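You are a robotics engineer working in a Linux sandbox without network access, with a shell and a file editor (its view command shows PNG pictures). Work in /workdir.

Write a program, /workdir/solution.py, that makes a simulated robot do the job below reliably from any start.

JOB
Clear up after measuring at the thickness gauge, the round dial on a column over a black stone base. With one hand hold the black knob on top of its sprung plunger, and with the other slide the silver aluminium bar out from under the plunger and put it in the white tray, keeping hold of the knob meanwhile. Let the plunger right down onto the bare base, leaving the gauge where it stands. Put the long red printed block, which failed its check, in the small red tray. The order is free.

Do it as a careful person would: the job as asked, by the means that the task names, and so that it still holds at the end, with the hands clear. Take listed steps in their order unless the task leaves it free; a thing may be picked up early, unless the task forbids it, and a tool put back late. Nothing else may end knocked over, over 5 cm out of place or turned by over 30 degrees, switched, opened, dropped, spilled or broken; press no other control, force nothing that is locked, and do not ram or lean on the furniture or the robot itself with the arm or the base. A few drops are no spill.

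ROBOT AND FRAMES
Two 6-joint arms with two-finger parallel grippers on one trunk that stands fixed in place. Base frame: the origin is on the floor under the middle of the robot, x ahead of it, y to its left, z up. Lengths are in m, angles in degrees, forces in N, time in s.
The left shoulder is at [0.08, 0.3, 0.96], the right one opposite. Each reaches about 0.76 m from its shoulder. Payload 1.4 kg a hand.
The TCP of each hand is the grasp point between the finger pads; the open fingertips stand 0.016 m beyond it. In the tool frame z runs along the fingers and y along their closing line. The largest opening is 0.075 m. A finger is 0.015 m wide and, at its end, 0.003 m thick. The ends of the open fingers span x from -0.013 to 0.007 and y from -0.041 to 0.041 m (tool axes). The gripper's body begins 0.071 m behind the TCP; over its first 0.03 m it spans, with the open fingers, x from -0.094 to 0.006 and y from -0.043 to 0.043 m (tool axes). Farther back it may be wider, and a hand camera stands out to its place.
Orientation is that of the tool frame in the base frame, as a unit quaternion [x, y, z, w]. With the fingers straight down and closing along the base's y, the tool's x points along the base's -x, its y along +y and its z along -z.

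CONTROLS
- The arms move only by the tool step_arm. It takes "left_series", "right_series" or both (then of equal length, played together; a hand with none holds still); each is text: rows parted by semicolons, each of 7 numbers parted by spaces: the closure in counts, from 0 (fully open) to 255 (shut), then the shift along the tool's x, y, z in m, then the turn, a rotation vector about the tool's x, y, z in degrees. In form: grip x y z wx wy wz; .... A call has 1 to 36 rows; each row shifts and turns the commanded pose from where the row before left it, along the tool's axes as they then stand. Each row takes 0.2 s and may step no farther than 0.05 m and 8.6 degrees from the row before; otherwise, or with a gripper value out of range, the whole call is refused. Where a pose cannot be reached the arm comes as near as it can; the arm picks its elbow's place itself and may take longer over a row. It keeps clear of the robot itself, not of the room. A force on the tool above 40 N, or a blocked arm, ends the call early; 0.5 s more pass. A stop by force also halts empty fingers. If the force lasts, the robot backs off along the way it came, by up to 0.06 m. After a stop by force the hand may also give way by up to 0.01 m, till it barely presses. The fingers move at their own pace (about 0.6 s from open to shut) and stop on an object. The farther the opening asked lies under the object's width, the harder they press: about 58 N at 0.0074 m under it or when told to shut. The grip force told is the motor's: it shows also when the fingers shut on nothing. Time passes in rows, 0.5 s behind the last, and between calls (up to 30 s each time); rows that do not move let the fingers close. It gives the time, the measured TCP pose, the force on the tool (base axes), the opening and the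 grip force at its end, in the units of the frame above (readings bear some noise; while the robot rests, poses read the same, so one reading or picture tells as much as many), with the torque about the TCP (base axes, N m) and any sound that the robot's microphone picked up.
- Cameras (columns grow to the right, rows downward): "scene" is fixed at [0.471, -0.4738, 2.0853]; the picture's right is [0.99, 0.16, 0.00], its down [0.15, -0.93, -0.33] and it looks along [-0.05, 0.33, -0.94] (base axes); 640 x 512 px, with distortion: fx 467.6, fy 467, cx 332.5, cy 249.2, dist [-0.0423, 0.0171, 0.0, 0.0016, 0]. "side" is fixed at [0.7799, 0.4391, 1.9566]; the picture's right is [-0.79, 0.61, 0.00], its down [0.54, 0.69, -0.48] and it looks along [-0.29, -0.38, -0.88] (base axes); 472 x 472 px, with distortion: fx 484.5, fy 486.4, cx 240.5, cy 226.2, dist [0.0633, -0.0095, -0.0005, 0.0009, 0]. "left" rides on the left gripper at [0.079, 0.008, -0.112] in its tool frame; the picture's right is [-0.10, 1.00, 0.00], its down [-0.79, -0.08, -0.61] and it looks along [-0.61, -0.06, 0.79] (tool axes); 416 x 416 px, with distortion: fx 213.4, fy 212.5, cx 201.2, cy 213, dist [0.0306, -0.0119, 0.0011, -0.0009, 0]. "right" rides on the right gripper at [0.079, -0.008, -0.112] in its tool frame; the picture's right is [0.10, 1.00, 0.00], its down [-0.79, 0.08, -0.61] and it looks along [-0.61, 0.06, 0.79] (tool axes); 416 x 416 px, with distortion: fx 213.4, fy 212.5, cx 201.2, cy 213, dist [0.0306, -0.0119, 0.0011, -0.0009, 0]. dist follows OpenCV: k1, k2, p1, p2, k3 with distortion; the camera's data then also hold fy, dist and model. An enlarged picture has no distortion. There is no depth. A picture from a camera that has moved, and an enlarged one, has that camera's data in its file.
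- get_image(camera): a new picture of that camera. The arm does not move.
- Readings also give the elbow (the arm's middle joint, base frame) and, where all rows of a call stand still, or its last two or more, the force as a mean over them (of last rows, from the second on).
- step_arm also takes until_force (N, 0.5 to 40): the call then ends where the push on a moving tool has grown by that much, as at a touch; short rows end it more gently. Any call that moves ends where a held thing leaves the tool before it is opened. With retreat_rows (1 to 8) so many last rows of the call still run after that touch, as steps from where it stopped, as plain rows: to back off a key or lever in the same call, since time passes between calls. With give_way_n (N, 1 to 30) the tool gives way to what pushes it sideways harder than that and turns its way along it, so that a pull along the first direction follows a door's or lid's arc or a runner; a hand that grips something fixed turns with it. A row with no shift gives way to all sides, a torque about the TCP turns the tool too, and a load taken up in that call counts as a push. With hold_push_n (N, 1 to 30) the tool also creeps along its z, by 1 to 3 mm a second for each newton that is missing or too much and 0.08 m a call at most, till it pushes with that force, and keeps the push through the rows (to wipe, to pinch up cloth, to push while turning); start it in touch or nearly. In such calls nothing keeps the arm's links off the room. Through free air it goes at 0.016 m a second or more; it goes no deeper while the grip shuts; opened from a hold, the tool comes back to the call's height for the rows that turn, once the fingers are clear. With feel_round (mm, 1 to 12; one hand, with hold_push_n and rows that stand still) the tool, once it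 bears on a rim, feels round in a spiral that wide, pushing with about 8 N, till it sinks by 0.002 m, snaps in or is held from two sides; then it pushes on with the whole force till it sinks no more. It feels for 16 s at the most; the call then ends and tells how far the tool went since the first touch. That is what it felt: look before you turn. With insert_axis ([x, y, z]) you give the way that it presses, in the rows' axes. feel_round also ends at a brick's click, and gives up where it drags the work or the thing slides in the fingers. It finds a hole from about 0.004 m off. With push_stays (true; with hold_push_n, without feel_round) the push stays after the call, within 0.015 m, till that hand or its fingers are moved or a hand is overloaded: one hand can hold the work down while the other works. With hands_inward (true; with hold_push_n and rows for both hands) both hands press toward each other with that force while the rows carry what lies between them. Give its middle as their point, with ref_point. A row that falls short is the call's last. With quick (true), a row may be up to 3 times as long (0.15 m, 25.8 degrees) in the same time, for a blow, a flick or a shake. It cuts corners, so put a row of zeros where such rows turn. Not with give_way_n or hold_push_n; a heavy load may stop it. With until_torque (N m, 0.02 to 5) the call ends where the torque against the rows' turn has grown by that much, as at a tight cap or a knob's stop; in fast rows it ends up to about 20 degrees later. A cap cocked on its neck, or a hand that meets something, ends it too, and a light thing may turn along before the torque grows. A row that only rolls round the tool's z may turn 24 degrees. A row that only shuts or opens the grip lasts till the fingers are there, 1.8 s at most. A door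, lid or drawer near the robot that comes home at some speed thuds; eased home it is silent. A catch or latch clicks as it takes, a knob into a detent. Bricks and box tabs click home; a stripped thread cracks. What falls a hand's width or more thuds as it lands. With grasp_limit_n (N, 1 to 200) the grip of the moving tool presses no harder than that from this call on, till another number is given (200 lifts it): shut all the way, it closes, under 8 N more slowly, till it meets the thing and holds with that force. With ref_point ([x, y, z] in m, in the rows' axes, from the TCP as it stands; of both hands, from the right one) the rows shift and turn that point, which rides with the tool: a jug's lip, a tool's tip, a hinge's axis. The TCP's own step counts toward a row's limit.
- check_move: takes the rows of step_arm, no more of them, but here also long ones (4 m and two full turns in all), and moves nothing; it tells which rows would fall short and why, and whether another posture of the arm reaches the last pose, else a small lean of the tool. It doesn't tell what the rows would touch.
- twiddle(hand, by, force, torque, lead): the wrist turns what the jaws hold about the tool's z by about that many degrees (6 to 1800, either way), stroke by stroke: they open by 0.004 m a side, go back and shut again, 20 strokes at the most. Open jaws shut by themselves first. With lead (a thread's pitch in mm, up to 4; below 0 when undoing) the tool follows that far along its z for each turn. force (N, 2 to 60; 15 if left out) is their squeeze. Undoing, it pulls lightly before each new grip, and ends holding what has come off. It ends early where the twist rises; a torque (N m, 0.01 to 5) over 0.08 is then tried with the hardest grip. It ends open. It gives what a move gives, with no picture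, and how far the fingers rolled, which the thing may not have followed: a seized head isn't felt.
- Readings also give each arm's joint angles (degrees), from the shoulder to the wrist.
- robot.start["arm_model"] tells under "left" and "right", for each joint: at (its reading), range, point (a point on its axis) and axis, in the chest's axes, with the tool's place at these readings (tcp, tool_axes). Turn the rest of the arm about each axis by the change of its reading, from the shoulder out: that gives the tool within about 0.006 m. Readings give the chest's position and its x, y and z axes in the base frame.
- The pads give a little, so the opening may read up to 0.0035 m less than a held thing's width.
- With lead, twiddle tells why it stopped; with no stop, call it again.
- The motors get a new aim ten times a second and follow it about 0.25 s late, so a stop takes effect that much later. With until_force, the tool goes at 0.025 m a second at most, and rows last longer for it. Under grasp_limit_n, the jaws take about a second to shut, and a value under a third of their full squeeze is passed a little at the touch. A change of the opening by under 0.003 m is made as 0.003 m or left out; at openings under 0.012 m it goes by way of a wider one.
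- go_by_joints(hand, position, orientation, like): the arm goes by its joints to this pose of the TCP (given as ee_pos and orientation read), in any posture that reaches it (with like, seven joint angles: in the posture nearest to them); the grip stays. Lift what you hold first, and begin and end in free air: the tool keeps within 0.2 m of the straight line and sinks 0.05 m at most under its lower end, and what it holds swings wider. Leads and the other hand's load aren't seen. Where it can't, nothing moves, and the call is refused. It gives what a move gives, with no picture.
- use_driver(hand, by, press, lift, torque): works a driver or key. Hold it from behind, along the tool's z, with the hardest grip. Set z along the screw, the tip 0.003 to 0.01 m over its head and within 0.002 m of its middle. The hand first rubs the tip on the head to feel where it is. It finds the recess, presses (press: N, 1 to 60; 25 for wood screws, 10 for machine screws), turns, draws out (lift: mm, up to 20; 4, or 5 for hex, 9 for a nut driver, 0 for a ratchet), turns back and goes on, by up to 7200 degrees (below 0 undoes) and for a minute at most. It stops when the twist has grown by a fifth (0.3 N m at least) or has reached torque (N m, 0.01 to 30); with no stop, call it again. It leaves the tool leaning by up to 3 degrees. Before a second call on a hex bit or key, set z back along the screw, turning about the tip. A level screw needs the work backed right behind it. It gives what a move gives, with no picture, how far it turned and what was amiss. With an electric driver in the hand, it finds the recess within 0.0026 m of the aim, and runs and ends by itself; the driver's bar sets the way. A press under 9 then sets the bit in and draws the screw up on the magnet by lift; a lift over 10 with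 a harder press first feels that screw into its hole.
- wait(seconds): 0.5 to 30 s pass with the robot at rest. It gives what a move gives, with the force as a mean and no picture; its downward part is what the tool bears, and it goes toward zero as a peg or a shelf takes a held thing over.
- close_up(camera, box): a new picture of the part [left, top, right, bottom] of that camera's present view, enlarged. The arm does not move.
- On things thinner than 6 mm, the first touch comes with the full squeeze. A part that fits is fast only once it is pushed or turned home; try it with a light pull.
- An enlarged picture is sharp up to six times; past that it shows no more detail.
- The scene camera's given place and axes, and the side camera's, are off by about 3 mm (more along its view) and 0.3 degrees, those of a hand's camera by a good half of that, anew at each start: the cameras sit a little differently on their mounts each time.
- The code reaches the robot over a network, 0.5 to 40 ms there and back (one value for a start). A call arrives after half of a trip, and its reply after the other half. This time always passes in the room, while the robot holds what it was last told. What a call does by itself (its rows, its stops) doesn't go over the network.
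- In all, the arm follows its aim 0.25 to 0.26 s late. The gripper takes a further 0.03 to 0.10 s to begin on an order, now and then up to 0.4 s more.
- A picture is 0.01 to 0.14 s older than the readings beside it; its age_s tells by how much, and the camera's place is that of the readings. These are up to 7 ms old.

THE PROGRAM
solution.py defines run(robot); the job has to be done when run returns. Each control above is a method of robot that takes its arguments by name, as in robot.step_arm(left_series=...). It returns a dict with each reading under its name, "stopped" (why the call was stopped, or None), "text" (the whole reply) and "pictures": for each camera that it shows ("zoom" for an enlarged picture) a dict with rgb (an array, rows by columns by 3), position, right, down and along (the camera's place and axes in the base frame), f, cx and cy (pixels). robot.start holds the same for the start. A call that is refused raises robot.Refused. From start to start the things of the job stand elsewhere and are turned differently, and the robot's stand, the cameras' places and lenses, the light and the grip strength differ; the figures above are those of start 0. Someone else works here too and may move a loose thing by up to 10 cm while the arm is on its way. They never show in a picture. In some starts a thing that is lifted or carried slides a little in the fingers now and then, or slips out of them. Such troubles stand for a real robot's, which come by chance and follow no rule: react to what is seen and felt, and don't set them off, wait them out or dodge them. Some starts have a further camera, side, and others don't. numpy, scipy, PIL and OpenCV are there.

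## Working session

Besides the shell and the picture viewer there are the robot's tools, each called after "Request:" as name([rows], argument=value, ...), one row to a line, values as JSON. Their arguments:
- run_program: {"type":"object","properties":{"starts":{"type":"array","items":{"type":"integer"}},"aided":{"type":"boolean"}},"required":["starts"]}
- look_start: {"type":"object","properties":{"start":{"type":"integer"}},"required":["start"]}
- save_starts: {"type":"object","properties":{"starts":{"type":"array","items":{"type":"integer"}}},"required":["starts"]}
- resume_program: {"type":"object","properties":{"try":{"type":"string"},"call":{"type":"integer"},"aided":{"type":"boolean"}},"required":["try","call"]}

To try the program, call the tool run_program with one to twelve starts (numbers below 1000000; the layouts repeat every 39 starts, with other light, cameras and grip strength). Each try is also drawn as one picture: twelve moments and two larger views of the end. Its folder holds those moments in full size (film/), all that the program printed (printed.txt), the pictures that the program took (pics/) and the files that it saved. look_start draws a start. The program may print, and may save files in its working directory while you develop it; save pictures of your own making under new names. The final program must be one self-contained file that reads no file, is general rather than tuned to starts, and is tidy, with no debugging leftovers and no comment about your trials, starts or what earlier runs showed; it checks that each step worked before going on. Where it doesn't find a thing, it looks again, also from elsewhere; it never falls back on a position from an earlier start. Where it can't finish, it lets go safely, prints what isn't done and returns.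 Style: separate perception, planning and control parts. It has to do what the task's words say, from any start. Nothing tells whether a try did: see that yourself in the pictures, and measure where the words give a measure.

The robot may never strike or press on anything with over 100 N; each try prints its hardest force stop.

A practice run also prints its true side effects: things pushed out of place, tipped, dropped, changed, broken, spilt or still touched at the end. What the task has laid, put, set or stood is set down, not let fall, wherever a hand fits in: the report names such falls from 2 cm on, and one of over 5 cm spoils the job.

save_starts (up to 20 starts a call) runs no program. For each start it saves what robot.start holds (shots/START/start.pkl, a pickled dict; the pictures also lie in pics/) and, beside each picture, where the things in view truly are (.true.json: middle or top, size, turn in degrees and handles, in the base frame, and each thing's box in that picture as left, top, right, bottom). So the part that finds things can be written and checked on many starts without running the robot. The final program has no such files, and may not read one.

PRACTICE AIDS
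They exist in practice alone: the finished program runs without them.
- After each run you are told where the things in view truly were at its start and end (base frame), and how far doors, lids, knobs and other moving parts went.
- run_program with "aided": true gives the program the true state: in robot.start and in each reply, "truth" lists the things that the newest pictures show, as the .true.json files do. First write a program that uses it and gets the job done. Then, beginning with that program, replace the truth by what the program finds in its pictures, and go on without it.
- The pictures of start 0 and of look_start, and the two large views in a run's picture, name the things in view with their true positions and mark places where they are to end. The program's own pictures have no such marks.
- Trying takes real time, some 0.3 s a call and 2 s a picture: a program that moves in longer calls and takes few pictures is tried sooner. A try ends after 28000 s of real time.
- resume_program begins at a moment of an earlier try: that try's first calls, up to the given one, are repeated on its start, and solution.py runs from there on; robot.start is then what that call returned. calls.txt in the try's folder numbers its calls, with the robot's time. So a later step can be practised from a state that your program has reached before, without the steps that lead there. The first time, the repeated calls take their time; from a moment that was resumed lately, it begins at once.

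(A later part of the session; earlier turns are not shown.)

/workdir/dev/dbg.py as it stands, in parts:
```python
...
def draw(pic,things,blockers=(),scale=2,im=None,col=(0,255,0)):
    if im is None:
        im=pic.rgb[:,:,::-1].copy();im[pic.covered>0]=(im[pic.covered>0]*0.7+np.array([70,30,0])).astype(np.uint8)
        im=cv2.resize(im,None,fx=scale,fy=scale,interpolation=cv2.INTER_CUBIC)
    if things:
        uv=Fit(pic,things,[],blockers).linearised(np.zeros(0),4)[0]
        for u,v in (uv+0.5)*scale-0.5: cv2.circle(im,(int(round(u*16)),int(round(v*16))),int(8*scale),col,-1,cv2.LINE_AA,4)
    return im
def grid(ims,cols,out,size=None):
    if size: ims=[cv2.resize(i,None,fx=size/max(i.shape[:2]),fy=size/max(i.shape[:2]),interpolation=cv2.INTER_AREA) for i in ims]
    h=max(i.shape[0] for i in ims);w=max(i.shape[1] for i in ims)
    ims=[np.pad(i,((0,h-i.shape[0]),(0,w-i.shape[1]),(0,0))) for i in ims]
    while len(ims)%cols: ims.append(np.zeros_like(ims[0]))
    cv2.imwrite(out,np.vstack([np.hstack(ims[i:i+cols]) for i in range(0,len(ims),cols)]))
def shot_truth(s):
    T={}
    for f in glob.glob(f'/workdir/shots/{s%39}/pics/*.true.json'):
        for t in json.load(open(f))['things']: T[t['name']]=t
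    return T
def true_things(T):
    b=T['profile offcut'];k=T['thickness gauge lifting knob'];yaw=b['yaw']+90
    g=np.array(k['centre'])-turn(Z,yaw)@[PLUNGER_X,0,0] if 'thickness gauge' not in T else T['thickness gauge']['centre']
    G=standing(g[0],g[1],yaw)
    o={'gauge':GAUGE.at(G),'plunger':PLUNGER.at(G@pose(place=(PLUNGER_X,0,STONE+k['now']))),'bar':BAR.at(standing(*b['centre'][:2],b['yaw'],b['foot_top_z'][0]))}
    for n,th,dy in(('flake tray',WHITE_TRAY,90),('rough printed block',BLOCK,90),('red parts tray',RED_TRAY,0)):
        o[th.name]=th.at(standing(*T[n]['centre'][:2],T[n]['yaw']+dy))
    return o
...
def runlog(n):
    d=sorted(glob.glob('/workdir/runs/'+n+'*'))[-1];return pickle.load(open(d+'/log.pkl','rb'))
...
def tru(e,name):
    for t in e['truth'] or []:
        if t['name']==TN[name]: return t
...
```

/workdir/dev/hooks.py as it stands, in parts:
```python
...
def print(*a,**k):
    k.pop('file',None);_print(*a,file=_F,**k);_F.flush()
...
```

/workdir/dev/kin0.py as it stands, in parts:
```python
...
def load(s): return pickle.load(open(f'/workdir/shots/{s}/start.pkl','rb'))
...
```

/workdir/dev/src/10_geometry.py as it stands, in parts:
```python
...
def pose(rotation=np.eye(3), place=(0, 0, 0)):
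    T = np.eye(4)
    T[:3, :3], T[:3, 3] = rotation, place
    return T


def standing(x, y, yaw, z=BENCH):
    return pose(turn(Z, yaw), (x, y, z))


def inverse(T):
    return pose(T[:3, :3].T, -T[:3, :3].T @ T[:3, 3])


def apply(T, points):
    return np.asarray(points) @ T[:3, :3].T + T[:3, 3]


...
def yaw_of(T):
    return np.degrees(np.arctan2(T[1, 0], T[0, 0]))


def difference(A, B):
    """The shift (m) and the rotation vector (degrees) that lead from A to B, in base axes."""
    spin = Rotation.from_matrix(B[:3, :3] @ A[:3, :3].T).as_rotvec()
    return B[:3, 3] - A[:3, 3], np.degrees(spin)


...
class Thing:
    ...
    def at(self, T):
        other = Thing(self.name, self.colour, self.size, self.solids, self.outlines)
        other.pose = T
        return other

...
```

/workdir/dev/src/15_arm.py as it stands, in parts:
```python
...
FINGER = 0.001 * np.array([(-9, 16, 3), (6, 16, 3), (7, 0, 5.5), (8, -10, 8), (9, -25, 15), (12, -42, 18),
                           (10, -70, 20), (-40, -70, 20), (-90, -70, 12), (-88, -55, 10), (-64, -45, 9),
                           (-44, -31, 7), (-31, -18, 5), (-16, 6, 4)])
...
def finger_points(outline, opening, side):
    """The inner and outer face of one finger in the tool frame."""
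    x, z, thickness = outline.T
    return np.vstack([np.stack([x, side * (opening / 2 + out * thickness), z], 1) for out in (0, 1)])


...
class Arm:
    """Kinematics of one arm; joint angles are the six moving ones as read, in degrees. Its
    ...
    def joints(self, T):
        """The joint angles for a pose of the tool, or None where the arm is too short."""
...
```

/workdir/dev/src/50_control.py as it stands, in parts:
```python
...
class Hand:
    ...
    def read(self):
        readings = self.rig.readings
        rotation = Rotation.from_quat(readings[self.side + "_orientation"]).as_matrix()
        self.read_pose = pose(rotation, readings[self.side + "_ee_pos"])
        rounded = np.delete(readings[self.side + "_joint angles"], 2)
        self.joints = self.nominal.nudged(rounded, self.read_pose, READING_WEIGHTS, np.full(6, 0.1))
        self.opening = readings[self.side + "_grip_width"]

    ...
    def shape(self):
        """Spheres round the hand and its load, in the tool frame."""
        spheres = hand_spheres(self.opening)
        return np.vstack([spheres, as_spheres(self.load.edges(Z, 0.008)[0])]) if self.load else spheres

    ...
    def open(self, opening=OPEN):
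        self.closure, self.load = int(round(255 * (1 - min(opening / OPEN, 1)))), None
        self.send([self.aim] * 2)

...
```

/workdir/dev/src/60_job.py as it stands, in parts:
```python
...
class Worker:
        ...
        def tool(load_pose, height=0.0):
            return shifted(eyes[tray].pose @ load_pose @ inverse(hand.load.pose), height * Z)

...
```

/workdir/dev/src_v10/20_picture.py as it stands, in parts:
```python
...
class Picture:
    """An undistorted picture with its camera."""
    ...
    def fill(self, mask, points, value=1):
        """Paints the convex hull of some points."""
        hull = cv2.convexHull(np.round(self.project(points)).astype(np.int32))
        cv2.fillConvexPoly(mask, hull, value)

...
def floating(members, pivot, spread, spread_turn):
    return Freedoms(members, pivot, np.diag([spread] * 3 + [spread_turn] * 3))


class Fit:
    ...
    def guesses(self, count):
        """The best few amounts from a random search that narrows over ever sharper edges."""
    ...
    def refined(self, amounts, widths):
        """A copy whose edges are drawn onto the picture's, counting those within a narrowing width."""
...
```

Request:
resume_program(try="011_start155", call=67, aided=true)

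```text
start 155: the program ran to its end; ended at 92 s after 22 calls; force stops 0; side effects: gauge plunger is still touched; picture: runs/012_start155/film.png
truly, at the start (base frame, m): thickness gauge lifting knob middle [0.547, -0.02, 1.087], slid to 0.0195 (shut 0.0, open 0.04); profile offcut middle [0.552, -0.01, 0.91], turned -90.0 degrees; flake tray middle [0.665, 0.287, 0.88], turned 101.0 degrees; rough printed block middle [0.722, -0.261, 0.872], turned 140.0 degrees; red parts tray middle [0.693, -0.372, 0.873], turned -20.0 degrees; thickness gauge zero button middle [0.53, -0.02, 1.003], slid to -0.0 (shut 0.0, open 0.003); thickness gauge middle [0.58, -0.02, 0.975], turned -90.0 degrees; assembly bench prints drawer middle [0.696, -0.47, 0.745], slid to 0.0 (shut 0.0, open 0.33); thickness gauge power switch middle [0.61, -0.02, 1.037], turned to -12.0 degrees (shut -12.0, open 12.0); assembly bench fittings drawer middle [0.696, 0.08, 0.745], slid to 0.0 (shut 0.0, open 0.33); printed gear middle [0.81, 0.27, 0.869], turned -90.0 degrees; printed knob middle [0.8, -0.17, 0.871], turned -90.0 degrees; ribbon roll middle [0.83, -0.34, 0.881], turned -90.0 degrees; ribbon roll middle [0.83, -0.25, 0.881], turned -90.0 degrees; printed housing middle [0.83, 0.36, 0.869], turned -90.0 degrees; battery cell middle [0.815, -0.46, 0.869], turned -90.0 degrees
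truly, at the end (base frame, m): thickness gauge lifting knob middle [0.547, -0.02, 1.087], slid to 0.0195 (shut 0.0, open 0.04); profile offcut middle [0.553, -0.01, 0.91], turned -90.0 degrees; flake tray middle [0.665, 0.287, 0.88], turned 101.0 degrees; rough printed block middle [0.699, -0.375, 0.876], turned 70.0 degrees; red parts tray middle [0.7, -0.375, 0.873], turned -17.0 degrees; thickness gauge power switch middle [0.61, -0.02, 1.037], turned to -12.0 degrees (shut -12.0, open 12.0); thickness gauge zero button middle [0.53, -0.02, 1.003], slid to -0.0 (shut 0.0, open 0.003); thickness gauge middle [0.58, -0.02, 0.975], turned -90.0 degrees; assembly bench fittings drawer middle [0.696, 0.08, 0.745], slid to 0.0 (shut 0.0, open 0.33); printed bracket middle [0.8, 0.02, 0.877], turned -90.0 degrees; second printed roller bearing middle [0.83, 0.09, 0.879], slid to 0.0 (shut 0.0, open 0.006); printed roller middle [0.83, 0.09, 0.868], turned -90.0 degrees; first printed roller bearing middle [0.84, 0.18, 0.879], slid to 0.0 (shut 0.0, open 0.006); printed roller middle [0.84, 0.18, 0.868], turned -90.0 degrees; printed gear middle [0.81, 0.27, 0.869], turned -90.0 degrees; third printed roller bearing middle [0.89, 0.135, 0.879], slid to 0.0 (shut 0.0, open 0.006)
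truly, parts that move: thickness gauge lifting knob slides from 0 (shut) to 40 (open) mm: 19.5 at the start, 19.5 to 19.5 on the way, 19.5 at the end; thickness gauge zero button slides from 0 (shut) to 3 (open) mm: -0 at the start, -0 to -0 on the way, -0 at the end; assembly bench prints drawer slides from 0 (shut) to 330 (open) mm: 0 at the start, 0 to 0 on the way, 0 at the end; thickness gauge power switch turns from -12 (shut) to 12 (open) degrees: -12 at the start, -12 to -12 on the way, -12 at the end; assembly bench fittings drawer slides from 0 (shut) to 330 (open) mm: 0 at the start, 0 to 0 on the way, 0 at the end; cell tester cradle spring contact slides from 0 (shut) to 5 (open) mm: -0 at the start, -0 to -0 on the way, -0 at the end; second printed roller bearing slides from 0 (shut) to 6 (open) mm: 0 at the start, 0 to 0 on the way, 0 at the end; first printed roller bearing slides from 0 (shut) to 6 (open) mm: 0 at the start, 0 to 0 on the way, 0 at the end
start [ 12.5  38.1  63.4  52.7  46.4 -54.9]
t: 84.4
left_ee_pos: [0.553, 0.0748, 0.9039]
left_orientation: [0.602, 0.648, -0.371, 0.282]
left_contact_force: [10.9, -1.0, -1.0]
left_moment: [0.03, 0.1, 0.05]
left_grip_width: 0.04
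left_grip_force: 0.1
left_joint angles: [12.6, 66.7, 0.0, 27.5, 75.8, 35.1, -67.9]
left_elbow: [0.3159, 0.243, 1.0648]
right_ee_pos: [0.5402, -0.023, 1.1365]
right_orientation: [-0.201, 0.755, 0.17, 0.601]
right_contact_force: [-3.2, -1.3, -1.0]
right_moment: [0.13, -0.1, -0.01]
right_grip_width: 0.0214
right_grip_force: 15.7
right_joint angles: [29.6, 12.7, 0.0, 87.6, 2.4, 89.0, 0.7]
right_elbow: [0.1282, -0.261, 1.2178]
left joints allow a turn about the tool's z of: [50.0, 0.0]
chest position: [0.0001, -0.0001, 0.96]
chest axes: [[1.0, 0.0, 0.0001], [0.0, 1.0, 0.0], [-0.0001, 0.0, 1.0]]
None [0.5599 0.2125 0.9017] 0.045 None
None [0.5598 0.2125 0.899 ] 0.018 None
None [0.5604 0.2124 0.9008] 0.034 None
None [0.5614 0.2125 0.9013] 0.017 None
None [0.5627 0.212  0.9015] 0.013 None
None [0.5623 0.212  0.9003] 0.029 None
None [0.5625 0.2119 0.9004] 0.035 None
None [0.5628 0.2119 0.9005] 0.017 None
[12.6, 67.1, 0.0, 27.4, 75.4, 35.0, -67.9] [0.5544, 0.0745, 0.9004]
None [0.5616 0.2122 0.8989] 0.026 None
t: 89.1
left_ee_pos: [0.5375, 0.1011, 0.967]
left_orientation: [0.576, 0.698, -0.271, 0.327]
left_contact_force: [-9.8, 1.5, -3.5]
left_moment: [-0.1, -0.13, -0.03]
left_grip_width: 0.04
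left_grip_force: 0.0
left_joint angles: [12.4, 38.9, 0.0, 63.0, 52.6, 45.0, -55.9]
left_elbow: [0.241, 0.26, 1.1661]
right_ee_pos: [0.5402, -0.023, 1.1366]
right_orientation: [-0.201, 0.755, 0.17, 0.6]
right_contact_force: [-2.7, -0.7, -0.5]
right_moment: [0.06, -0.09, 0.07]
right_grip_width: 0.0214
right_grip_force: 15.8
right_joint angles: [29.6, 12.7, 0.0, 87.6, 2.4, 88.9, 0.7]
right_elbow: [0.1282, -0.261, 1.2178]
left joints allow a turn about the tool's z of: [60.0, -180.0]
chest position: [0.0, -0.0001, 0.96]
chest axes: [[1.0, 0.0, 0.0001], [0.0, 1.0, 0.0], [-0.0001, 0.0, 1.0]]
None [0.519  0.2374 0.9782] 0.02 None
None [0.5189 0.2371 0.9829] 0.026 None
None [0.5202 0.2369 0.9823] 0.042 None
None [0.5194 0.237  0.9775] 0.015 None
None [0.5179 0.2373 0.9762] 0.031 None
None [0.5157 0.2381 0.9733] 0.037 None
None [0.5152 0.2383 0.9734] 0.019 None
None [0.5163 0.2383 0.9748] 0.025 None
[12.4, 38.8, 0.0, 63.5, 52.5, 45.4, -55.7] [0.5365, 0.1017, 0.9647]
None [0.5175 0.2377 0.9766] 0.044 None
```

```bash
cd /workdir/dev; export OMP_NUM_THREADS=1 OPENBLAS_NUM_THREADS=1; cat > t1.py <<'E'
from dbg import *
out=pickle.load(open('/workdir/runs/012_start155/out.pkl','rb'))
grid([np.asarray(z['rgb'])[:,:,::-1] for z in out],6,'/workdir/view/a.png',250)
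E
timeout 500 python t1.py
```

```text
(no output)
```

View /workdir/view/a.png

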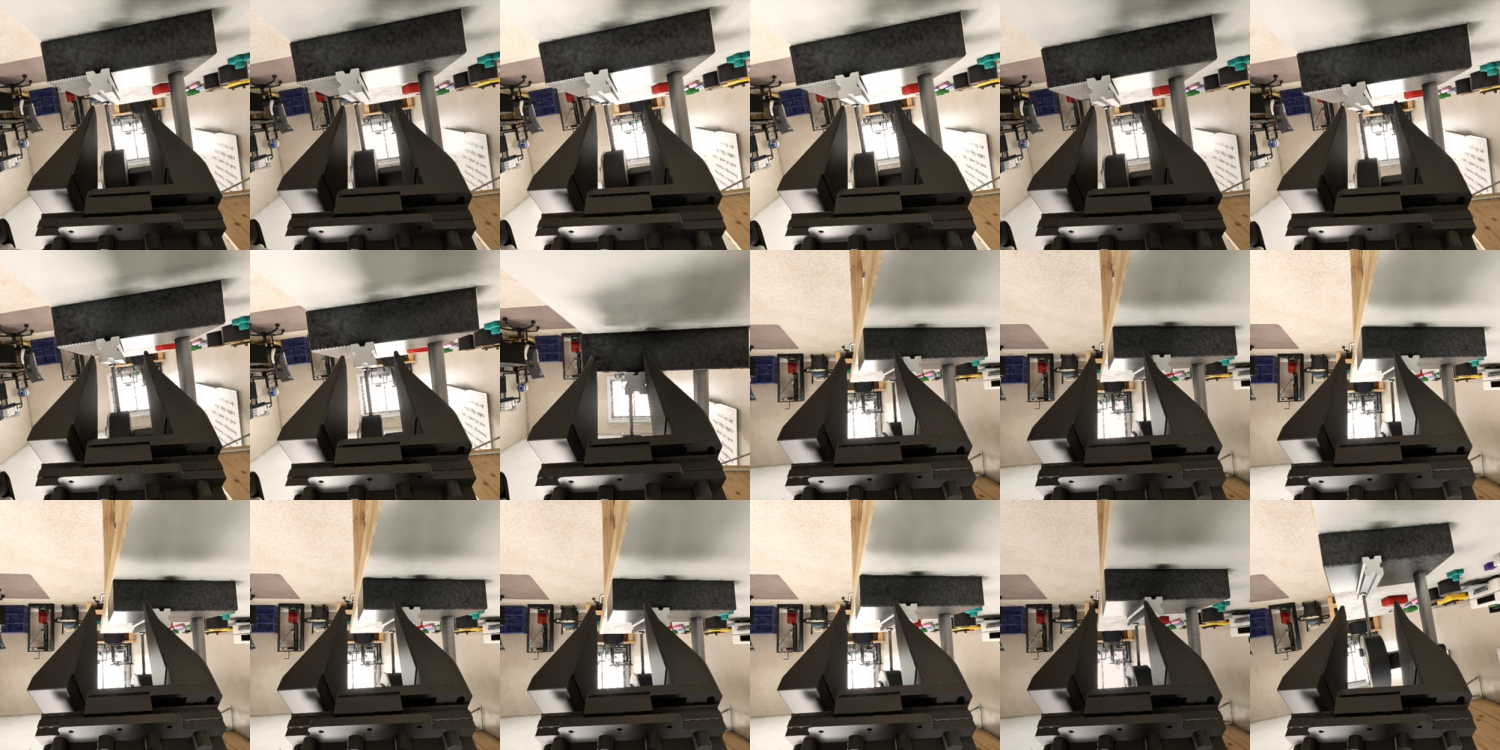

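```bash
cd /workdir/dev; export OMP_NUM_THREADS=1 OPENBLAS_NUM_THREADS=1; cat > t1.py <<'E'
from dbg import *
out=pickle.load(open('/workdir/runs/012_start155/out.pkl','rb'))
L=runlog('011_start155');e=L['fits'][25];hp,rp,q,o=e['hands']['left']
cam=lambda p:pose(p.axes.T,p.eye)
arm=Arm('left')
d=json.load(open('/workdir/runs/011_start155/pics/082_zoom.json'));d['rgb']=np.zeros((4,4,3));C=inverse(rp)@cam(Picture(d))
G=true_things(shot_truth(155));things=[G['gauge'],G['plunger'],G['bar']];ims=[];M=None
rng=np.random.default_rng(0)
for k,z in enumerate(out):
    p=Picture(z);R=cam(p)@inverse(C);q=arm.joints(R)
    for f in(-1,1): p.fill(p.covered,apply(R,finger_points(FINGER,0.04,f)))
    p.covered[int(p.size[1]*.75):]=1
    best=None
    for i in range(80):
        if i>0 or M is None:
            dq=rng.standard_normal(6)*(0.5,4,5,4,1,1);M=R@inverse(arm.tool(q+dq))
        th=[t.at(M@t.pose) for t in things]
        f=Fit(p,th,[floating(range(3),R[:3,3],0.008,2)])
        g=f.guesses(1)
        if not len(g): continue
        r=f.refined(g[0],(3,2,1.3))
        s=(r.support*r.seen).sum()/(r.seen.sum()+60)
        if best is None or s>best[0]: best=(s,r)
        if s>0.47: break
    s,r=best;M=r.things[0].pose@inverse(things[0].pose);T=inverse(M)@R
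    print(k,'%.2f'%s,'true-read',np.round(1000*difference(R,T)[0]),np.round(difference(R,T)[1],1),'true q',np.round(arm.joints(T),1) if arm.joints(T) is not None else None,'read q',np.round(q,1),flush=True)
    ims.append(draw(p,r.things,scale=1))
grid(ims,6,'/workdir/view/a.png',250)
E
timeout 560 python t1.py; cat /workdir/runs/012_start155/calls.txt | tail -24
```

```text
0 0.65 true-read [13. -3. 43.] [ -0.8 -12.7  -0.3] true q [ 13.1  52.9  45.3  59.8  37.1 -68.4] read q [ 12.6  66.5  28.   75.5  35.1 -67.9]
1 0.66 true-read [13. -3. 46.] [ -0.9 -13.4  -0.2] true q [ 13.1  52.   46.9  58.5  37.3 -68.2] read q [ 12.6  67.   27.7  75.7  35.1 -67.8]
2 0.65 true-read [13. -4. 43.] [ -0.7 -13.5  -0.1] true q [ 13.2  51.7  47.7  57.5  37.4 -68.1] read q [ 12.6  66.9  27.5  75.7  35.1 -67.9]
3 0.66 true-read [12. -3. 40.] [ -0.7 -13.1  -0.2] true q [ 13.2  51.8  47.9  57.4  37.4 -68.2] read q [ 12.5  67.   27.2  75.6  35.1 -67.9]
4 0.69 true-read [10. -3. 37.] [ -0.7 -12.4  -0.1] true q [ 13.2  51.7  48.8  56.7  37.3 -68.1] read q [ 12.6  67.   27.1  75.3  35.1 -67.9]
5 0.68 true-read [ 7. -2. 32.] [ -0.4 -11.7   0. ] true q [ 13.2  51.5  50.2  56.3  37.4 -67.8] read q [ 12.6  67.   27.2  75.3  35.1 -67.8]
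6 0.67 true-read [ 4. -2. 28.] [ -0.1 -10.8  -0.1] true q [ 13.2  51.7  50.6  56.6  37.5 -67.9] read q [ 12.6  67.   27.2  75.2  35.1 -67.8]
7 0.65 true-read [ 1. -1. 23.] [ 0.2 -9.9 -0. ] true q [ 13.3  51.7  51.6  56.5  37.6 -67.8] read q [ 12.6  67.1  27.1  75.2  35.1 -67.8]
8 0.64 true-read [-14.   5.  -2.] [ 0.3 -5.2 -1.4] true q [ 12.6  53.9  52.8  60.3  36.2 -70.6] read q [ 12.6  67.   27.7  75.2  35.1 -67.9]
9 0.58 true-read [-42.  10. -43.] [ 2.6  2.1 -0.7] true q [ 12.9  31.7  82.8  43.5  47.  -57.4] read q [ 12.4  38.9  62.9  52.6  45.1 -55.9]
10 0.62 true-read [-42.  10. -47.] [ 2.7  2.6 -0.6] true q [ 13.   31.4  83.1  43.2  47.  -57.1] read q [ 12.4  38.2  63.1  52.4  45.1 -55.9]
11 0.62 true-read [-42.  10. -47.] [ 2.9  2.9 -0.4] true q [ 13.1  31.8  82.4  43.4  47.2 -56.9] read q [ 12.4  38.5  62.8  52.3  45.1 -55.9]
12 0.60 true-read [-42.   9. -45.] [ 3.   3.  -0.4] true q [ 13.1  32.4  81.9  44.2  47.4 -56.7] read q [ 12.4  38.9  63.1  52.3  45.1 -55.9]
13 0.61 true-read [-40.   9. -41.] [ 2.8  2.8 -0.5] true q [ 13.   32.6  81.3  44.9  47.1 -56.9] read q [ 12.5  38.8  63.5  52.3  45.2 -55.8]
14 0.62 true-read [-38.  10. -37.] [ 2.6  2.2 -0.6] true q [ 12.9  32.7  81.   45.2  47.3 -57. ] read q [ 12.5  38.8  64.1  52.3  45.4 -55.7]
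15 0.60 true-read [-34.   9. -33.] [ 2.5  1.5 -0.6] true q [ 12.9  32.7  80.2  45.4  47.3 -56.9] read q [ 12.4  38.8  64.1  52.5  45.4 -55.7]
16 0.58 true-read [-31.   8. -29.] [ 2.2  0.8 -0.5] true q [ 12.9  32.6  79.3  45.3  47.2 -56.8] read q [ 12.4  38.8  63.8  52.5  45.4 -55.7]
17 0.65 true-read [-7.  1.  8.] [ 0.5 -5.7 -0.1] true q [ 13.1  32.   73.7  43.8  47.3 -56.2] read q [ 12.5  38.8  63.4  52.5  45.4 -55.7]
66 80.2 s close_up
67 82.2 s step_arm
68 84.4 s step_arm
69 84.4 s close_up
70 84.5 s close_up
71 84.7 s close_up
72 84.8 s close_up
73 85.0 s close_up
74 85.1 s close_up
75 85.2 s close_up
76 85.4 s close_up
77 87.0 s wait
78 87.0 s close_up
79 89.1 s step_arm
80 89.1 s close_up
81 89.2 s close_up
82 89.4 s close_up
83 89.5 s close_up
84 89.7 s close_up
85 89.8 s close_up
86 90.0 s close_up
87 90.1 s close_up
88 91.8 s wait
89 91.8 s close_up
```

```bash
cd /workdir/dev; cat cal4.py; cat v7.py
```

```text
from cal1 import *
import dbg
def f(p):
    length,width,height=p['l'],p['w'],p['h'];dbg.TRAY_WALL=p['wall'];rounding,foot=p['r'],p['foot']
    t=tray('white tray','pale',length,width,height,rounding,foot);a,b=length/2,width/2
    t.outlines[1]=Fillet(a-p['tp'],b-p['tp'],rounding,foot+p['fz'],foot)
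    t.outlines.pop(3)
    return t
p=dict(l=.13,w=.11,h=.04,wall=0.0023,r=0.01,foot=0.002,tp=0,fz=0);items=[]
for d in sorted(glob.glob('/workdir/runs/010*')):
    for e in pickle.load(open(d+'/log.pkl','rb'))['fits']:
        if e['end'][0][0]=='white tray' and e['support'][0]>0.47 and (e['cam']=='left' or e['t']<5): items.append([fitpic(e),e['end'][0][1],[b for b in th_(e['end'][1:]+e['bl']) if b.name=='bar'],e['cam']])
def ev(p,upd=False):
    sh=f(p);tot=[]
    for it in items:
        t=sh.at(it[1]);F=Fit(it[0],[t],[floating([0],t.middle,0.006,3)],it[2])
        F=F.refined(F.amounts,(2,1.3,1.0) if upd else (1.0,1.0));tot.append(F.score)
        if upd: it[1]=F.things[0].pose
    if upd: print(np.round(tot,2))
    return np.mean(tot)
print([i[3] for i in items],ev(p,True))
for step in(0.001,0.0005,0.00025):
    ev(p,True);best=ev(p)
    for k in ('foot','r','wall','tp','fz','h','w'):
        for sg in(1,-1):
            imp=False
            for _ in range(4):
                q=dict(p);q[k]+=sg*step
                if k in('wall','foot') and q[k]<0.0005 or q['foot']>=q['r']: break
                v=ev(q)
                if v>best: best,p,imp=v,q,True
                else: break
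            if imp: break
    print(round(best,4),{k:round(v*1000,2) for k,v in p.items()},flush=True)
ev(p,True)
grid([draw(it[0],[f(p).at(it[1])],it[2],1.2) for it in items if it[3]=='left'][:6],3,'/workdir/view/a.png',500)
from dbg import *
for r in('010_start8','010_start0','010_start3','010_start12','009','008_start8','008_start0','008_start3','008_start12'):
  for k,e in enumerate(runlog(r)['fits']):
    if len(e['end'])==2 and e['fr'][0][0]==[1] and len(e['fr'][0][2])==6 and e['fr'][0][2][:,3:].max()>0 and abs(np.linalg.norm(e['fr'][0][2][4])-7)<.1:
        out=[]
        for sc in(0.2,1):
            fr=[Freedoms(*f) for f in e['fr']];fr[0].twists=fr[0].twists*sc
            F=Fit(fitpic(e),th_(e['start']),fr,th_(e['bl'])).solved()
            a,b=F.things;ta,tb=tru(e,a.name),tru(e,b.name)
            R=e['hands'][e['cam']][0];ax=np.array([np.cross(R[:3,1],Z),R[:3,1],Z])
            est=ax@((b.middle-a.middle)-(np.array(tb['centre'])-ta['centre'])) if ta and tb else np.zeros(3)
            out.append('%.2f %s %s tilt %.0f'%(F.score,np.round(F.support,2),np.round(1000*est,1),F.amounts[4]*7*sc))
        print(r[-3:],k,e['end'][1][0],' | '.join(out))
```

```bash
cd /workdir/dev; export OMP_NUM_THREADS=1 OPENBLAS_NUM_THREADS=1; cat > hp.py <<'E'
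from dbg import *
def hand_errors(pattern='01[01]_*'):
    out=[]
    for d in sorted(glob.glob('/workdir/runs/'+pattern)):
        if not os.path.exists(d+'/log.pkl'): continue
        n=os.path.basename(d);L=pickle.load(open(d+'/log.pkl','rb'))
        for k,e in enumerate(L['fits']):
            name,T=e['end'][0]
            if e['cam'] not in('left','right') or name=='fingers' or e['support'][0]<0.55 or e['seen'][0]<150: continue
            t=tru(e,name)
            if not t: continue
            if name=='gauge' and 'yaw' not in t: t=dict(t,yaw=shot_truth(int(n.split('start')[1]))['profile offcut']['yaw'])
            yaw=yaw_of(T);yaw=yaw+(t['yaw']-yaw+45)%90-45
            W=standing(*t['centre'][:2],yaw)
            hp,rp,q,o=e['hands'][e['cam']]
            out.append(dict(run=n,side=e['cam'],k=k,t=e['t'],name=name,true=W@inverse(T)@hp,read=rp,q=q,est=hp,load=len(e['end'])==2 and e['fr'][0][2].shape[0]==6 and name!='gauge'))
    return out
if __name__=='__main__':
    D=hand_errors();pickle.dump(D,open('herr.pkl','wb'));last=None
    for e in D:
        if e['run'] not in('011_start122','011_start136','011_start149','011_start155','010_start3'): continue
        if last and last['run']==e['run'] and last['side']==e['side'] and np.abs(last['q']-e['q']).max()<6: continue
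        last=e;sh,sp=difference(e['read'],e['true']);R=e['read'][:3,:3];a=Arm(e['side']);qt=a.joints(e['true'])
        print(e['run'][9:],e['side'][0],'%3d'%e['k'],np.round(e['q']).astype(int),'base',np.round(1000*sh).astype(int),np.round(sp,1),'tool',np.round(R.T@sp,1),'dq',None if qt is None else np.round(qt-e['q'],1))
E
python hp.py
```

```text
3 r  13 [ 4 30 91  8 87 -2] base [-4  0  0] [-1.4  0.  -0.7] tool [ 1.4  0.2 -0.6] dq [ 0.6 -0.8  1.2 -0.3  1.8 -0.3]
3 r  14 [ 5 45 70 14 87 -1] base [-3  1 -1] [-1.5 -0.1 -1.1] tool [ 1.8  0.1 -0.5] dq [ 0.7 -0.7  1.4 -0.5  2.3 -0. ]
3 r  18 [ -3  60  33  71 137  71] base [0 7 3] [-2.5  0.1  0.7] tool [-0.2 -2.4 -0.9] dq [ 1.4 -1.   2.2 -1.2  2.6 -0. ]
3 r  22 [ -4  64  25  78 136  73] base [0 6 3] [-1.8  0.   1.1] tool [-0.6 -1.8 -0.9] dq [ 1.1 -2.4  4.9 -2.9  1.7 -0.5]
3 r  23 [ -2  59  39  68 144  74] base [0 3 2] [-1.9  0.2  0.8] tool [-0.4 -1.9 -0.8] dq [ 0.8 -1.   2.2 -1.6  1.9 -0.7]
3 r  26 [ -3  62  29  76 138  72] base [0 6 3] [-2.5 -0.   0.8] tool [-0.4 -2.4 -0.8] dq [ 1.3 -1.5  3.1 -1.8  2.5 -0. ]
3 r  28 [ -2  59  37  70 142  73] base [-1  4  3] [-2.9 -0.2  1. ] tool [-0.7 -2.8 -0.8] dq [ 1.1 -2.3  5.  -3.7  2.7 -1. ]
3 r  30 [29  9 81 43 87 -2] base [-1 -3 -2] [-1.4 -1.3 -1.4] tool [ 2.3 -0.3 -0.4] dq [ 0.8 -1.1  1.9 -1.2  2.9  0.1]
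3 r  31 [ 32  -4 102   7  87   0] base [ 0 -1 -3] [-0.8 -0.7 -1.9] tool [ 2.1 -0.1 -0.5] dq [ 1.  -0.3  1.  -0.8  3.1 -0.2]
3 r  32 [32  5 97  4 87  0] base [ 0  0 -2] [-1.  -0.5 -2. ] tool [ 2.3  0.1 -0.5] dq [ 1.1 -0.   0.4 -0.3  3.3 -0.2]
3 l  36 [ 12  36  65  64  42 -71] base [ 0  7 -4] [1.1 3.  0.2] tool [ 1.7  1.1 -2.4] dq [-0.7  3.1 -4.8  5.4  0.4 -0.8]
3 l  37 [ 16  36  76  47  42 -66] base [ 1  8 -7] [1.5 3.1 0.5] tool [ 1.6  1.6 -2.6] dq [-0.8  2.7 -3.8  5.   0.5 -0.7]
3 l  39 [ 20  37  76  40  44 -60] base [ 2  9 -8] [ 1.7  3.1 -0.1] tool [ 2.1  1.8 -2.3] dq [-0.9  3.3 -4.9  6.3  0.1 -1.7]
122 r   9 [ -9  24  90  38  59 -44] base [-4  0 -5] [1.5 1.8 0.7] tool [-2.2  0.3  1. ] dq [-0.6  1.3 -1.2  2.3 -1.6 -0.7]
122 r  10 [ -4  47  55  65  57 -71] base [-2 -4 -1] [ 0.4  3.2 -0.7] tool [-2.2  0.7  2.3] dq [-0.5  3.9 -7.1  6.4 -0.2  0.2]
122 r  12 [-2 19 93 42 90  0] base [-4  1 -3] [ 0.4  2.7 -0.1] tool [-0.2  2.7  0.2] dq [-0.   1.6 -2.1  3.3 -0.3  0.1]
122 r  17 [38 19 69 41 88 -2] base [  0 -10 -14] [-2.   2.4  0.4] tool [-0.4  3.1 -0.2] dq [-1.2  0.7  0.3  2.2 -1.2 -1.1]
122 r  18 [42  8 90  5 91  0] base [  5  -4 -20] [-2.6  2.4  0.2] tool [-0.1  3.5 -0.5] dq [-0.9  1.4 -0.   2.2 -1.  -0.7]
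122 r  19 [42 16 82  3 91  1] base [  5  -4 -20] [-2.6  2.2  0.5] tool [-0.3  3.4 -0.6] dq [-0.9  1.5 -0.4  2.3 -1.3 -0.8]
122 l  25 [  1  24  82  57  44 -68] base [ 0  5 -7] [-0.1  4.6 -0.2] tool [ 3.1  1.1 -3.2] dq [-0.7  4.7 -5.9  6.8 -0.3 -1.3]
122 l  26 [  3  35  76  61  40 -85] base [ 1  7 -5] [0.2 4.6 0.1] tool [ 2.9  0.2 -3.6] dq [-0.9  5.  -7.3  7.9 -0.1 -1.2]
122 l  27 [  8  34  80  52  40 -77] base [ 2  8 -8] [ 0.4  4.9 -0.2] tool [ 3.2  0.5 -3.7] dq [-1.2  5.3 -7.4  8.6 -0.4 -2. ]
122 l  28 [  4  33  80  56  40 -83] base [ 1  5 -6] [-0.1  4.8 -0.6] tool [ 3.5 -0.  -3.3] dq [-0.8  5.4 -7.7  8.6 -0.5 -2.1]
122 l  29 [  8  32  82  50  41 -76] base [ 2  9 -9] [ 0.4  4.9 -0.4] tool [ 3.4  0.4 -3.5] dq [-1.3  5.6 -7.7  9.  -0.7 -2.5]
122 l  31 [  8  18  99  20 114  26] base [  1   5 -19] [ 1.2  7.1 -1.4] tool [-2.   5.9  3.9] dq [-0.9  5.3 -6.3  7.4 -1.2 -2. ]
122 l  33 [  7  16 104  14 114  27] base [  1   2 -21] [ 1.1  7.1 -1.7] tool [-1.7  5.9  4.2] dq [-0.5  5.2 -5.8  7.  -1.4 -2. ]
122 r  38 [42  6 98 -4 91  1] base [  6  -2 -20] [-2.7  2.4  0.2] tool [-0.1  3.6 -0.5] dq [-0.8  1.9 -0.8  2.5 -0.9 -0.6]
136 r   9 [-20  48  58  46  46 -53] base [-4 -3  5] [ 0.9 -0.9  0.3] tool [-0.2 -1.3 -0.2] dq [-0.8 -1.1  1.4 -0.4 -1.5 -0.5]
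136 r  11 [-16  55  48  45  49 -47] base [-3 -4  4] [ 0.4 -0.6 -0. ] tool [ 0.1 -0.7 -0.1] dq [-0.7 -1.2  1.6 -0.7 -0.8 -0.4]
136 r  13 [ 4 33 78 31 85 -6] base [-4 -3  1] [ 1.3 -0.8  0.9] tool [-1.4 -1.1 -0.1] dq [-0.9 -1.7  2.8 -1.9 -2.1 -0.7]
136 r  16 [ 5 33 84 24 87 -4] base [-2 -3  2] [1.1 0.3 1.1] tool [-1.5  0.1 -0.1] dq [-0.8 -0.4  0.1  0.6 -2.  -0.8]
136 r  17 [ 6 46 48 60 92  0] base [-3 -4  2] [ 1.8 -0.6  0.8] tool [-1.9 -0.8  0. ] dq [-1.1 -2.2  3.5 -2.  -2.4 -1. ]
136 r  21 [31 10 82 42 90 -2] base [-4 -1  0] [ 0.4 -0.9  1.2] tool [-0.8 -1.  -0.9] dq [-0.1 -1.9  2.7 -1.8 -0.9 -0.9]
136 r  22 [ 33  -3 102   8  91   1] base [-4  0  0] [-0.7 -1.2  1.2] tool [-0.8 -0.6 -1.6] dq [ 0.2 -1.1  1.7 -1.3 -0.7 -1.5]
136 r  23 [33  6 96  4 91  1] base [-3  0  0] [-0.9 -1.1  1.1] tool [-0.7 -0.5 -1.6] dq [ 0.1 -0.8  1.4 -1.1 -0.6 -1.5]
136 l  26 [ 13  40  59  68  42 -71] base [-5  3  5] [ 0.1 -3.2  0.7] tool [-2.6  0.1  2. ] dq [ 0.1 -5.5  8.2 -6.6  1.   0.9]
136 l  27 [ 15  43  64  59  41 -68] base [-4  3  4] [ 0.1 -3.2  0.6] tool [-2.5  0.1  2. ] dq [ 0.1 -4.9  7.4 -6.2  1.1  0.7]
136 l  31 [ 19  44  64  53  43 -62] base [-5  1  3] [-0.4 -2.9  0.8] tool [-2.5 -0.4  1.7] dq [ 0.3 -4.8  8.  -7.   0.9  1.3]
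136 l  37 [  1  29  90  21  70 -22] base [-6  1 10] [-0.2 -3.2  1.2] tool [-1.9 -2.9  0.2] dq [ 0.1 -4.2  5.6 -5.   0.8  1.1]
136 r  38 [ 33  -4 109  -1  92   2] base [-3  1  0] [-0.8 -1.2  1.2] tool [-0.8 -0.6 -1.6] dq [ 0.3 -0.6  1.2 -1.1 -0.6 -1.5]
149 r  29 [-2  2 90 40 90  0] base [-4  1 -6] [1.5 1.1 1.6] tool [-2.2  1.2 -0.1] dq [-0.9 -0.1  0.8  0.5 -2.9 -0.7]
149 r  30 [ -1 -11 108   6  94   0] base [  0  -2 -10] [0.1 1.2 2.1] tool [-2.   1.2 -0.5] dq [-1.4  0.4  0.8  0.  -3.4 -0.8]
149 r  31 [ -1  -2 104   2  94   1] base [ 1 -1 -9] [0.2 0.9 2.1] tool [-2.1  0.9 -0.4] dq [-1.2  0.5  0.9 -0.6 -3.1 -0.7]
149 l  34 [ 48  46  78 -16  87  -1] base [  5  12 -21] [3.  3.4 0.3] tool [-0.1  4.4 -0.9] dq [-1.3  1.4 -1.5  4.5 -1.1  0.1]
149 l  35 [ 47  57  58 -10  81  -4] base [  4   9 -22] [ 3.1  3.5 -0. ] tool [ 0.5  4.5 -1.1] dq [-1.   2.1 -2.9  5.5 -1.1  0.1]
149 l  36 [48 71 33  1 82 -3] base [  7  12 -23] [3.2 3.4 0. ] tool [ 0.3  4.6 -1. ] dq [-1.3  3.9 -6.6  7.4 -1.3 -0.1]
149 l  38 [ 51  54  68 -16  84  -2] base [  6  12 -23] [3.6 3.9 0.1] tool [ 0.3  5.1 -1.3] dq [-1.4  1.6 -2.4  6.  -1.4  0.3]
149 l  41 [ 38  43  60  28 106  15] base [ -1   7 -14] [1.4 3.3 0.3] tool [-0.6  3.6  0.1] dq [-0.7  2.2 -2.9  4.3 -0.9  0.4]
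149 l  45 [ 37  44  66  23 107  14] base [  1   9 -15] [1.3 3.5 0.6] tool [-0.6  3.7 -0.1] dq [-1.1  2.2 -2.6  4.  -1.   0.4]
149 l  47 [33 43 55 37 91  0] base [ -1   6 -13] [1.5 3.2 1.2] tool [-0.6  3.5 -1.1] dq [-0.4  2.7 -3.4  4.2  0.3  0.9]
149 l  49 [34 38 68 28 97  7] base [ 34  -5 -22] [ 4.1 12.3  2.6] tool [-1.  12.9 -2.8] dq None
149 l  51 [ 34  46  66  10 100   5] base [ 32  -3 -35] [ 4.2 12.7  2.3] tool [-1.2 13.3 -2.1] dq None
149 l  53 [ 35  56  39  33 102  10] base [  2   9 -16] [1.6 3.1 0.5] tool [-0.7  3.5  0.1] dq [-0.9  4.1 -6.3  5.7 -0.6  0. ]
149 l  60 [ 35  53  49  24 101   9] base [  1   7 -17] [1.6 3.2 0.8] tool [-0.9  3.5 -0.2] dq [-0.6  3.2 -4.3  4.7 -0.1  0.5]
149 l  64 [ 35  57  43  27 101   9] base [  1   7 -17] [1.7 3.1 1.2] tool [-1.3  3.5 -0.3] dq [-0.5  3.8 -5.6  5.4  0.3  0.7]
149 l  68 [ 34  61  33  32 100   7] base [  0   8 -18] [1.7 3.2 1. ] tool [-1.   3.6 -0.3] dq [-0.5  5.  -8.   6.7  0.2  0.5]
149 l  73 [34 58 41 22 99  6] base [ 6  7 -7] [0.7 1.9 0.8] tool [-0.6  2.  -0.6] dq [-0.8  3.6 -6.7  5.1 -0.3  0.4]
149 l  79 [35 60 33 30 99  7] base [  2   9 -18] [1.6 3.2 0.7] tool [-0.7  3.6 -0.2] dq [-0.8  4.9 -8.   6.8 -0.3  0.4]
149 l  83 [34 58 41 23 99  6] base [  2   8 -17] [1.5 3.1 0.8] tool [-0.8  3.5 -0.3] dq [-0.8  3.9 -5.9  5.7 -0.2  0.4]
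149 r  84 [ -1 -13 116   0  95   1] base [  3  -2 -10] [0.1 0.8 1.9] tool [-1.9  0.8 -0.4] dq [-1.3  0.8  0.9 -1.  -3.2 -0.6]
155 r   9 [ -6  43  66  26  62 -25] base [-2  2 -6] [-0.2  3.1 -1. ] tool [-0.2  2.8  1.7] dq [ 0.5  1.9 -3.5  4.2  1.4  0.8]
155 r  11 [ -4  58  46  27  64 -23] base [ 0 -1 -9] [-0.7  2.6 -1.1] tool [0.4 2.6 1.2] dq [ 0.3  3.4 -6.1  5.2  1.6  0.3]
155 r  13 [-5 58 34 47 97  9] base [-4  4 -9] [-0.8  2.5  0. ] tool [ 1.1  2.2 -0.9] dq [ 0.7  2.7 -4.2  3.9  1.2 -0.1]
155 r  15 [-5 51 48 37 97 10] base [-3  4 -8] [-0.8  2.2  0.1] tool [ 1.   1.9 -1. ] dq [ 0.7  1.7 -2.5  2.9  1.1 -0.2]
155 r  19 [27 16 73 40 87 -2] base [ 0 -5 -8] [-1.6  1.1 -0.9] tool [ 1.3  1.7 -0.1] dq [-0.   0.5  0.2  0.9  1.3 -0.2]
155 r  20 [30  4 94  5 89  0] base [  5  -2 -11] [-1.6  1.3 -1. ] tool [ 1.2  1.9 -0.4] dq [-0.   1.4 -0.7  1.2  1.1 -0.4]
155 r  21 [30 13 88  3 89  0] base [  4   1 -10] [-1.7  1.2 -1. ] tool [ 1.2  1.9 -0.6] dq [ 0.4  1.5 -1.2  1.6  1.5 -0.5]
155 l  24 [ 12  38  63  54  47 -55] base [-3  1  8] [ 1.2 -5.3 -0.6] tool [-3.1  0.   4.5] dq [ 0.6 -5.3  7.3 -6.1  2.1 -1.3]
155 l  32 [ 11  41  62  42  34 -49] base [-33   6 -32] [ 2.4  0.9 -0.1] tool [ 0.2  2.5 -0.3] dq [ 0.6 -7.  17.2 -7.9  2.1 -1.3]
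155 r  36 [30  3 99  3 89  1] base [ -2  -3 -10] [-1.6  1.4 -0.4] tool [ 0.6  2.  -0.5] dq [ 0.   0.1  0.3  1.5  0.6 -0.6]
```

```bash
cd /workdir/dev; export OMP_NUM_THREADS=1 OPENBLAS_NUM_THREADS=1; cat > em.py <<'E'
from dbg import *
from scipy.optimize import minimize
D=pickle.load(open('herr.pkl','rb'))
G=collections.defaultdict(list)
for e in D:
    sh,sp=difference(e['read'],e['true'])
    if np.linalg.norm(sp)>9 or np.linalg.norm(sh)>0.03: continue
    g=G[e['run'],e['side']]
    if g and np.abs(g[-1]['q']-e['q']).max()<5: g.pop()
    g.append(e);e['y']=np.r_[sh*1000,sp]
def feats(e):
    a=Arm(e['side']);q=e['q'];T=a.tool(q)
    J=np.array([np.concatenate(difference(T,a.tool(q+0.01*s))) for s in np.eye(6)]).T/0.01;J[:3]*=1000
    F={}
    for j in range(6): F['j%d'%(j+1)]=J[:,j]
    for j in(0,3,4,5): F['r%d'%(j+1)]=J[:,j]*(0,0,0,1,1,1)
    for j in(0,1,2): F['t%d'%(j+1)]=J[:,j]*(1,1,1,0,0,0)
    F['bxy']=np.eye(6)[:,:2];F['bz']=np.eye(6)[:,2]
    F['ts']=np.vstack([T[:3,:3],np.zeros((3,3))]);F['tr']=np.vstack([np.zeros((3,3)),T[:3,:3]])
    F['br']=np.eye(6)[:,3:]
    for j in (3,4,5): F['g%d'%(j+1)]=J[:,j]*(0,0,0,1,1,1)*(-J[2,j]/3)
    for j in (1,2): F['gt%d'%(j+1)]=J[:,j]*(-J[2,j]/8)
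    F['gz']=np.eye(6)[:,2]*(J[2,3]/3)
    return {k:v.reshape(6,-1) for k,v in F.items()}
for g in G.values():
    for e in g: e['F']=feats(e)
def nll(names,s,pred=False):
    tot=0;errs=[]
    for g in G.values():
        if len(g)<3: continue
        A=np.vstack([np.hstack([e['F'][n]*s[i] for i,n in enumerate(names)]) for e in g]);y=np.concatenate([e['y'] for e in g])
        K=A@A.T+np.diag(np.tile([s[-2]]*3+[s[-1]]*3,len(g))**2)
        Lc=np.linalg.cholesky(K);z=np.linalg.solve(Lc,y);tot+=z@z/2+np.log(np.diag(Lc)).sum()
        if pred:
            for i in range(1,len(g)):
                m=K[6*i:6*i+6,:6*i]@np.linalg.solve(K[:6*i,:6*i],y[:6*i]);errs.append(np.r_[y[6*i:6*i+6]-m,np.abs(g[i]['q']-g[i-1]['q']).max()])
    return np.array(errs) if pred else tot
allf=list(G.values())[0][0]['F'].keys()
for names in (['j1','j2','j3','j4','j5','j6','bxy','bz','tr'],['j1','j2','j3','r1','r4','r5','r6','bxy','bz','tr'],['j1','j2','j3','j4','j5','j6','r4','r5','bxy','bz','tr'],['j1','j2','j3','j4','j5','j6','r1','r4','r5','r6','bxy','bz','tr','ts','g4','g5'],list(allf)):
    r=minimize(lambda x:nll(names,np.exp(x)),np.zeros(len(names)+2),method='L-BFGS-B',options=dict(maxiter=40));s=np.exp(r.x)
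    E=nll(names,s,True);n=lambda v:np.linalg.norm(v,axis=1)
    print('%.0f'%r.fun,{k:round(v,2) for k,v in zip(names+['np','nr'],s)})
    for lo,hi in((0,25),(25,400)):
        e=E[(E[:,6]>lo)&(E[:,6]<=hi)];print('    ',len(e),'pos',np.percentile(n(e[:,:3]),[50,90,100]).round(1),'rot',np.percentile(n(e[:,3:6]),[50,90,100]).round(2))
E
timeout 570 python em.py
```

```text
718 {'j1': np.float64(0.56), 'j2': np.float64(0.01), 'j3': np.float64(0.56), 'j4': np.float64(2.16), 'j5': np.float64(1.54), 'j6': np.float64(1.66), 'bxy': np.float64(6.94), 'bz': np.float64(0.13), 'tr': np.float64(0.32), 'np': np.float64(1.87), 'nr': np.float64(0.43)}
     88 pos [2.4 4.3 7.5] rot [0.58 1.04 1.85]
     53 pos [ 4.1  7.7 12.7] rot [1.04 2.07 2.95]
779 {'j1': np.float64(0.3), 'j2': np.float64(0.42), 'j3': np.float64(2.19), 'r1': np.float64(0.65), 'r4': np.float64(0.91), 'r5': np.float64(1.56), 'r6': np.float64(1.64), 'bxy': np.float64(6.12), 'bz': np.float64(7.34), 'tr': np.float64(0.51), 'np': np.float64(2.04), 'nr': np.float64(0.41)}
     88 pos [2.6 4.9 7.6] rot [0.53 0.86 1.88]
     53 pos [ 3.9  9.6 13.6] rot [1.09 2.19 4.49]
703 {'j1': np.float64(0.47), 'j2': np.float64(0.3), 'j3': np.float64(0.02), 'j4': np.float64(2.67), 'j5': np.float64(1.09), 'j6': np.float64(1.64), 'r4': np.float64(0.71), 'r5': np.float64(1.11), 'bxy': np.float64(6.92), 'bz': np.float64(0.11), 'tr': np.float64(0.39), 'np': np.float64(1.75), 'nr': np.float64(0.42)}
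     88 pos [2.4 4.3 7.4] rot [0.53 1.   1.86]
     53 pos [ 3.5  7.6 12.9] rot [1.02 2.12 2.73]
589 {'j1': np.float64(0.43), 'j2': np.float64(0.28), 'j3': np.float64(0.03), 'j4': np.float64(2.6), 'j5': np.float64(1.36), 'j6': np.float64(1.62), 'r1': np.float64(0.45), 'r4': np.float64(0.5), 'r5': np.float64(1.05), 'r6': np.float64(0.16), 'bxy': np.float64(7.27), 'bz': np.float64(1.08), 'tr': np.float64(0.39), 'ts': np.float64(2.43), 'g4': np.float64(0.3), 'g5': np.float64(1.71), 'np': np.float64(1.21), 'nr': np.float64(0.38)}
     88 pos [2.  4.  6.1] rot [0.51 0.79 1.87]
     53 pos [ 3.8  6.9 11.4] rot [1.01 2.18 2.96]
555 {'j1': np.float64(0.39), 'j2': np.float64(0.02), 'j3': np.float64(0.04), 'j4': np.float64(2.57), 'j5': np.float64(1.09), 'j6': np.float64(1.6), 'r1': np.float64(0.04), 'r4': np.float64(0.45), 'r5': np.float64(1.35), 'r6': np.float64(0.15), 't1': np.float64(0.03), 't2': np.float64(0.02), 't3': np.float64(0.08), 'bxy': np.float64(7.18), 'bz': np.float64(2.82), 'ts': np.float64(2.32), 'tr': np.float64(0.45), 'br': np.float64(0.61), 'g4': np.float64(0.09), 'g5': np.float64(2.04), 'g6': np.float64(0.98), 'gt2': np.float64(0.24), 'gt3': np.float64(0.05), 'gz': np.float64(2.82), 'np': np.float64(1.13), 'nr': np.float64(0.33)}
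     88 pos [2.  3.8 6. ] rot [0.43 0.74 1.88]
     53 pos [ 3.4  6.8 11.6] rot [1.02 2.2  3.05]
```

```bash
cd /workdir/dev; export OMP_NUM_THREADS=1 OPENBLAS_NUM_THREADS=1; python - <<'E'
s=open('em.py').read()
s=s.replace("    return {k:v.reshape","""    q0=np.array([0,26.7,93.2,60,90.4,0]);T0=a.tool(q0)
    J0=np.array([np.concatenate(difference(T0,a.tool(q0+0.01*s))) for s in np.eye(6)]).T/0.01;J0[:3]*=1000;J0[3:]=0
    for j in range(6): F['c%d'%(j+1)]=J[:,j]-J0[:,j]
    F['h5']=J[:,4]*(-J[2,4]/3);F['h4']=J[:,3]*(-J[2,3]/3);F['h6']=J[:,5]*(J[3:,5]@np.cross(T[:3,:3]@[-1,0,0],-Z))
    return {k:v.reshape""")
i=s.index('for names in');j=s.index('\n',i)
s=s[:i]+"C=['c1','c2','c3','c4','c5','c6']\nfor names in (C+['bxy','bz','tr'],C+['bxy','bz','tr','ts'],C+['j1','j4','j5','bxy','bz','tr','ts','h4','h5','h6'],C+['bxy','bz','tr','ts','h4','h5','h6','g4','g5','g6','gt2','gt3','br','r5','r4']):"+s[j:]
s=s.replace("round(v,2)","float(round(v,2))")
open('em.py','w').write(s)
E
timeout 570 python em.py
```

```text
663 {'c1': 0.53, 'c2': 0.48, 'c3': 0.08, 'c4': 2.65, 'c5': 1.51, 'c6': 1.7, 'bxy': 2.86, 'bz': 0.48, 'tr': 0.33, 'np': 1.82, 'nr': 0.43}
     88 pos [2.5 4.3 7.3] rot [0.59 1.03 1.82]
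     53 pos [ 3.8  6.9 12. ] rot [1.01 2.18 3.05]
547 {'c1': 0.48, 'c2': 0.52, 'c3': 0.0, 'c4': 2.58, 'c5': 1.5, 'c6': 1.7, 'bxy': 1.37, 'bz': 0.01, 'tr': 0.32, 'ts': 2.4, 'np': 1.26, 'nr': 0.43}
     88 pos [2.  3.8 6. ] rot [0.54 1.   1.85]
     53 pos [2.7 4.9 9.3] rot [1.05 2.14 2.63]
526 {'c1': 0.54, 'c2': 0.45, 'c3': 0.4, 'c4': 2.32, 'c5': 1.55, 'c6': 1.69, 'j1': 0.06, 'j4': 0.48, 'j5': 0.39, 'bxy': 0.23, 'bz': 0.11, 'tr': 0.24, 'ts': 1.9, 'h4': 0.49, 'h5': 1.38, 'h6': 1.11, 'np': 1.24, 'nr': 0.41}
     88 pos [2.1 3.6 6.1] rot [0.51 0.95 1.81]
     53 pos [2.8 4.7 8.6] rot [1.06 2.1  2.79]
491 {'c1': 0.42, 'c2': 0.43, 'c3': 0.08, 'c4': 2.62, 'c5': 1.34, 'c6': 1.63, 'bxy': 1.37, 'bz': 1.56, 'tr': 0.41, 'ts': 2.08, 'h4': 0.42, 'h5': 1.01, 'h6': 0.6, 'g4': 0.16, 'g5': 1.65, 'g6': 0.98, 'gt2': 0.02, 'gt3': 0.03, 'br': 0.54, 'r5': 1.1, 'r4': 0.22, 'np': 1.15, 'nr': 0.34}
     88 pos [1.9 3.9 6. ] rot [0.43 0.74 1.87]
     53 pos [2.7 4.8 7.5] rot [0.98 2.2  2.64]
```

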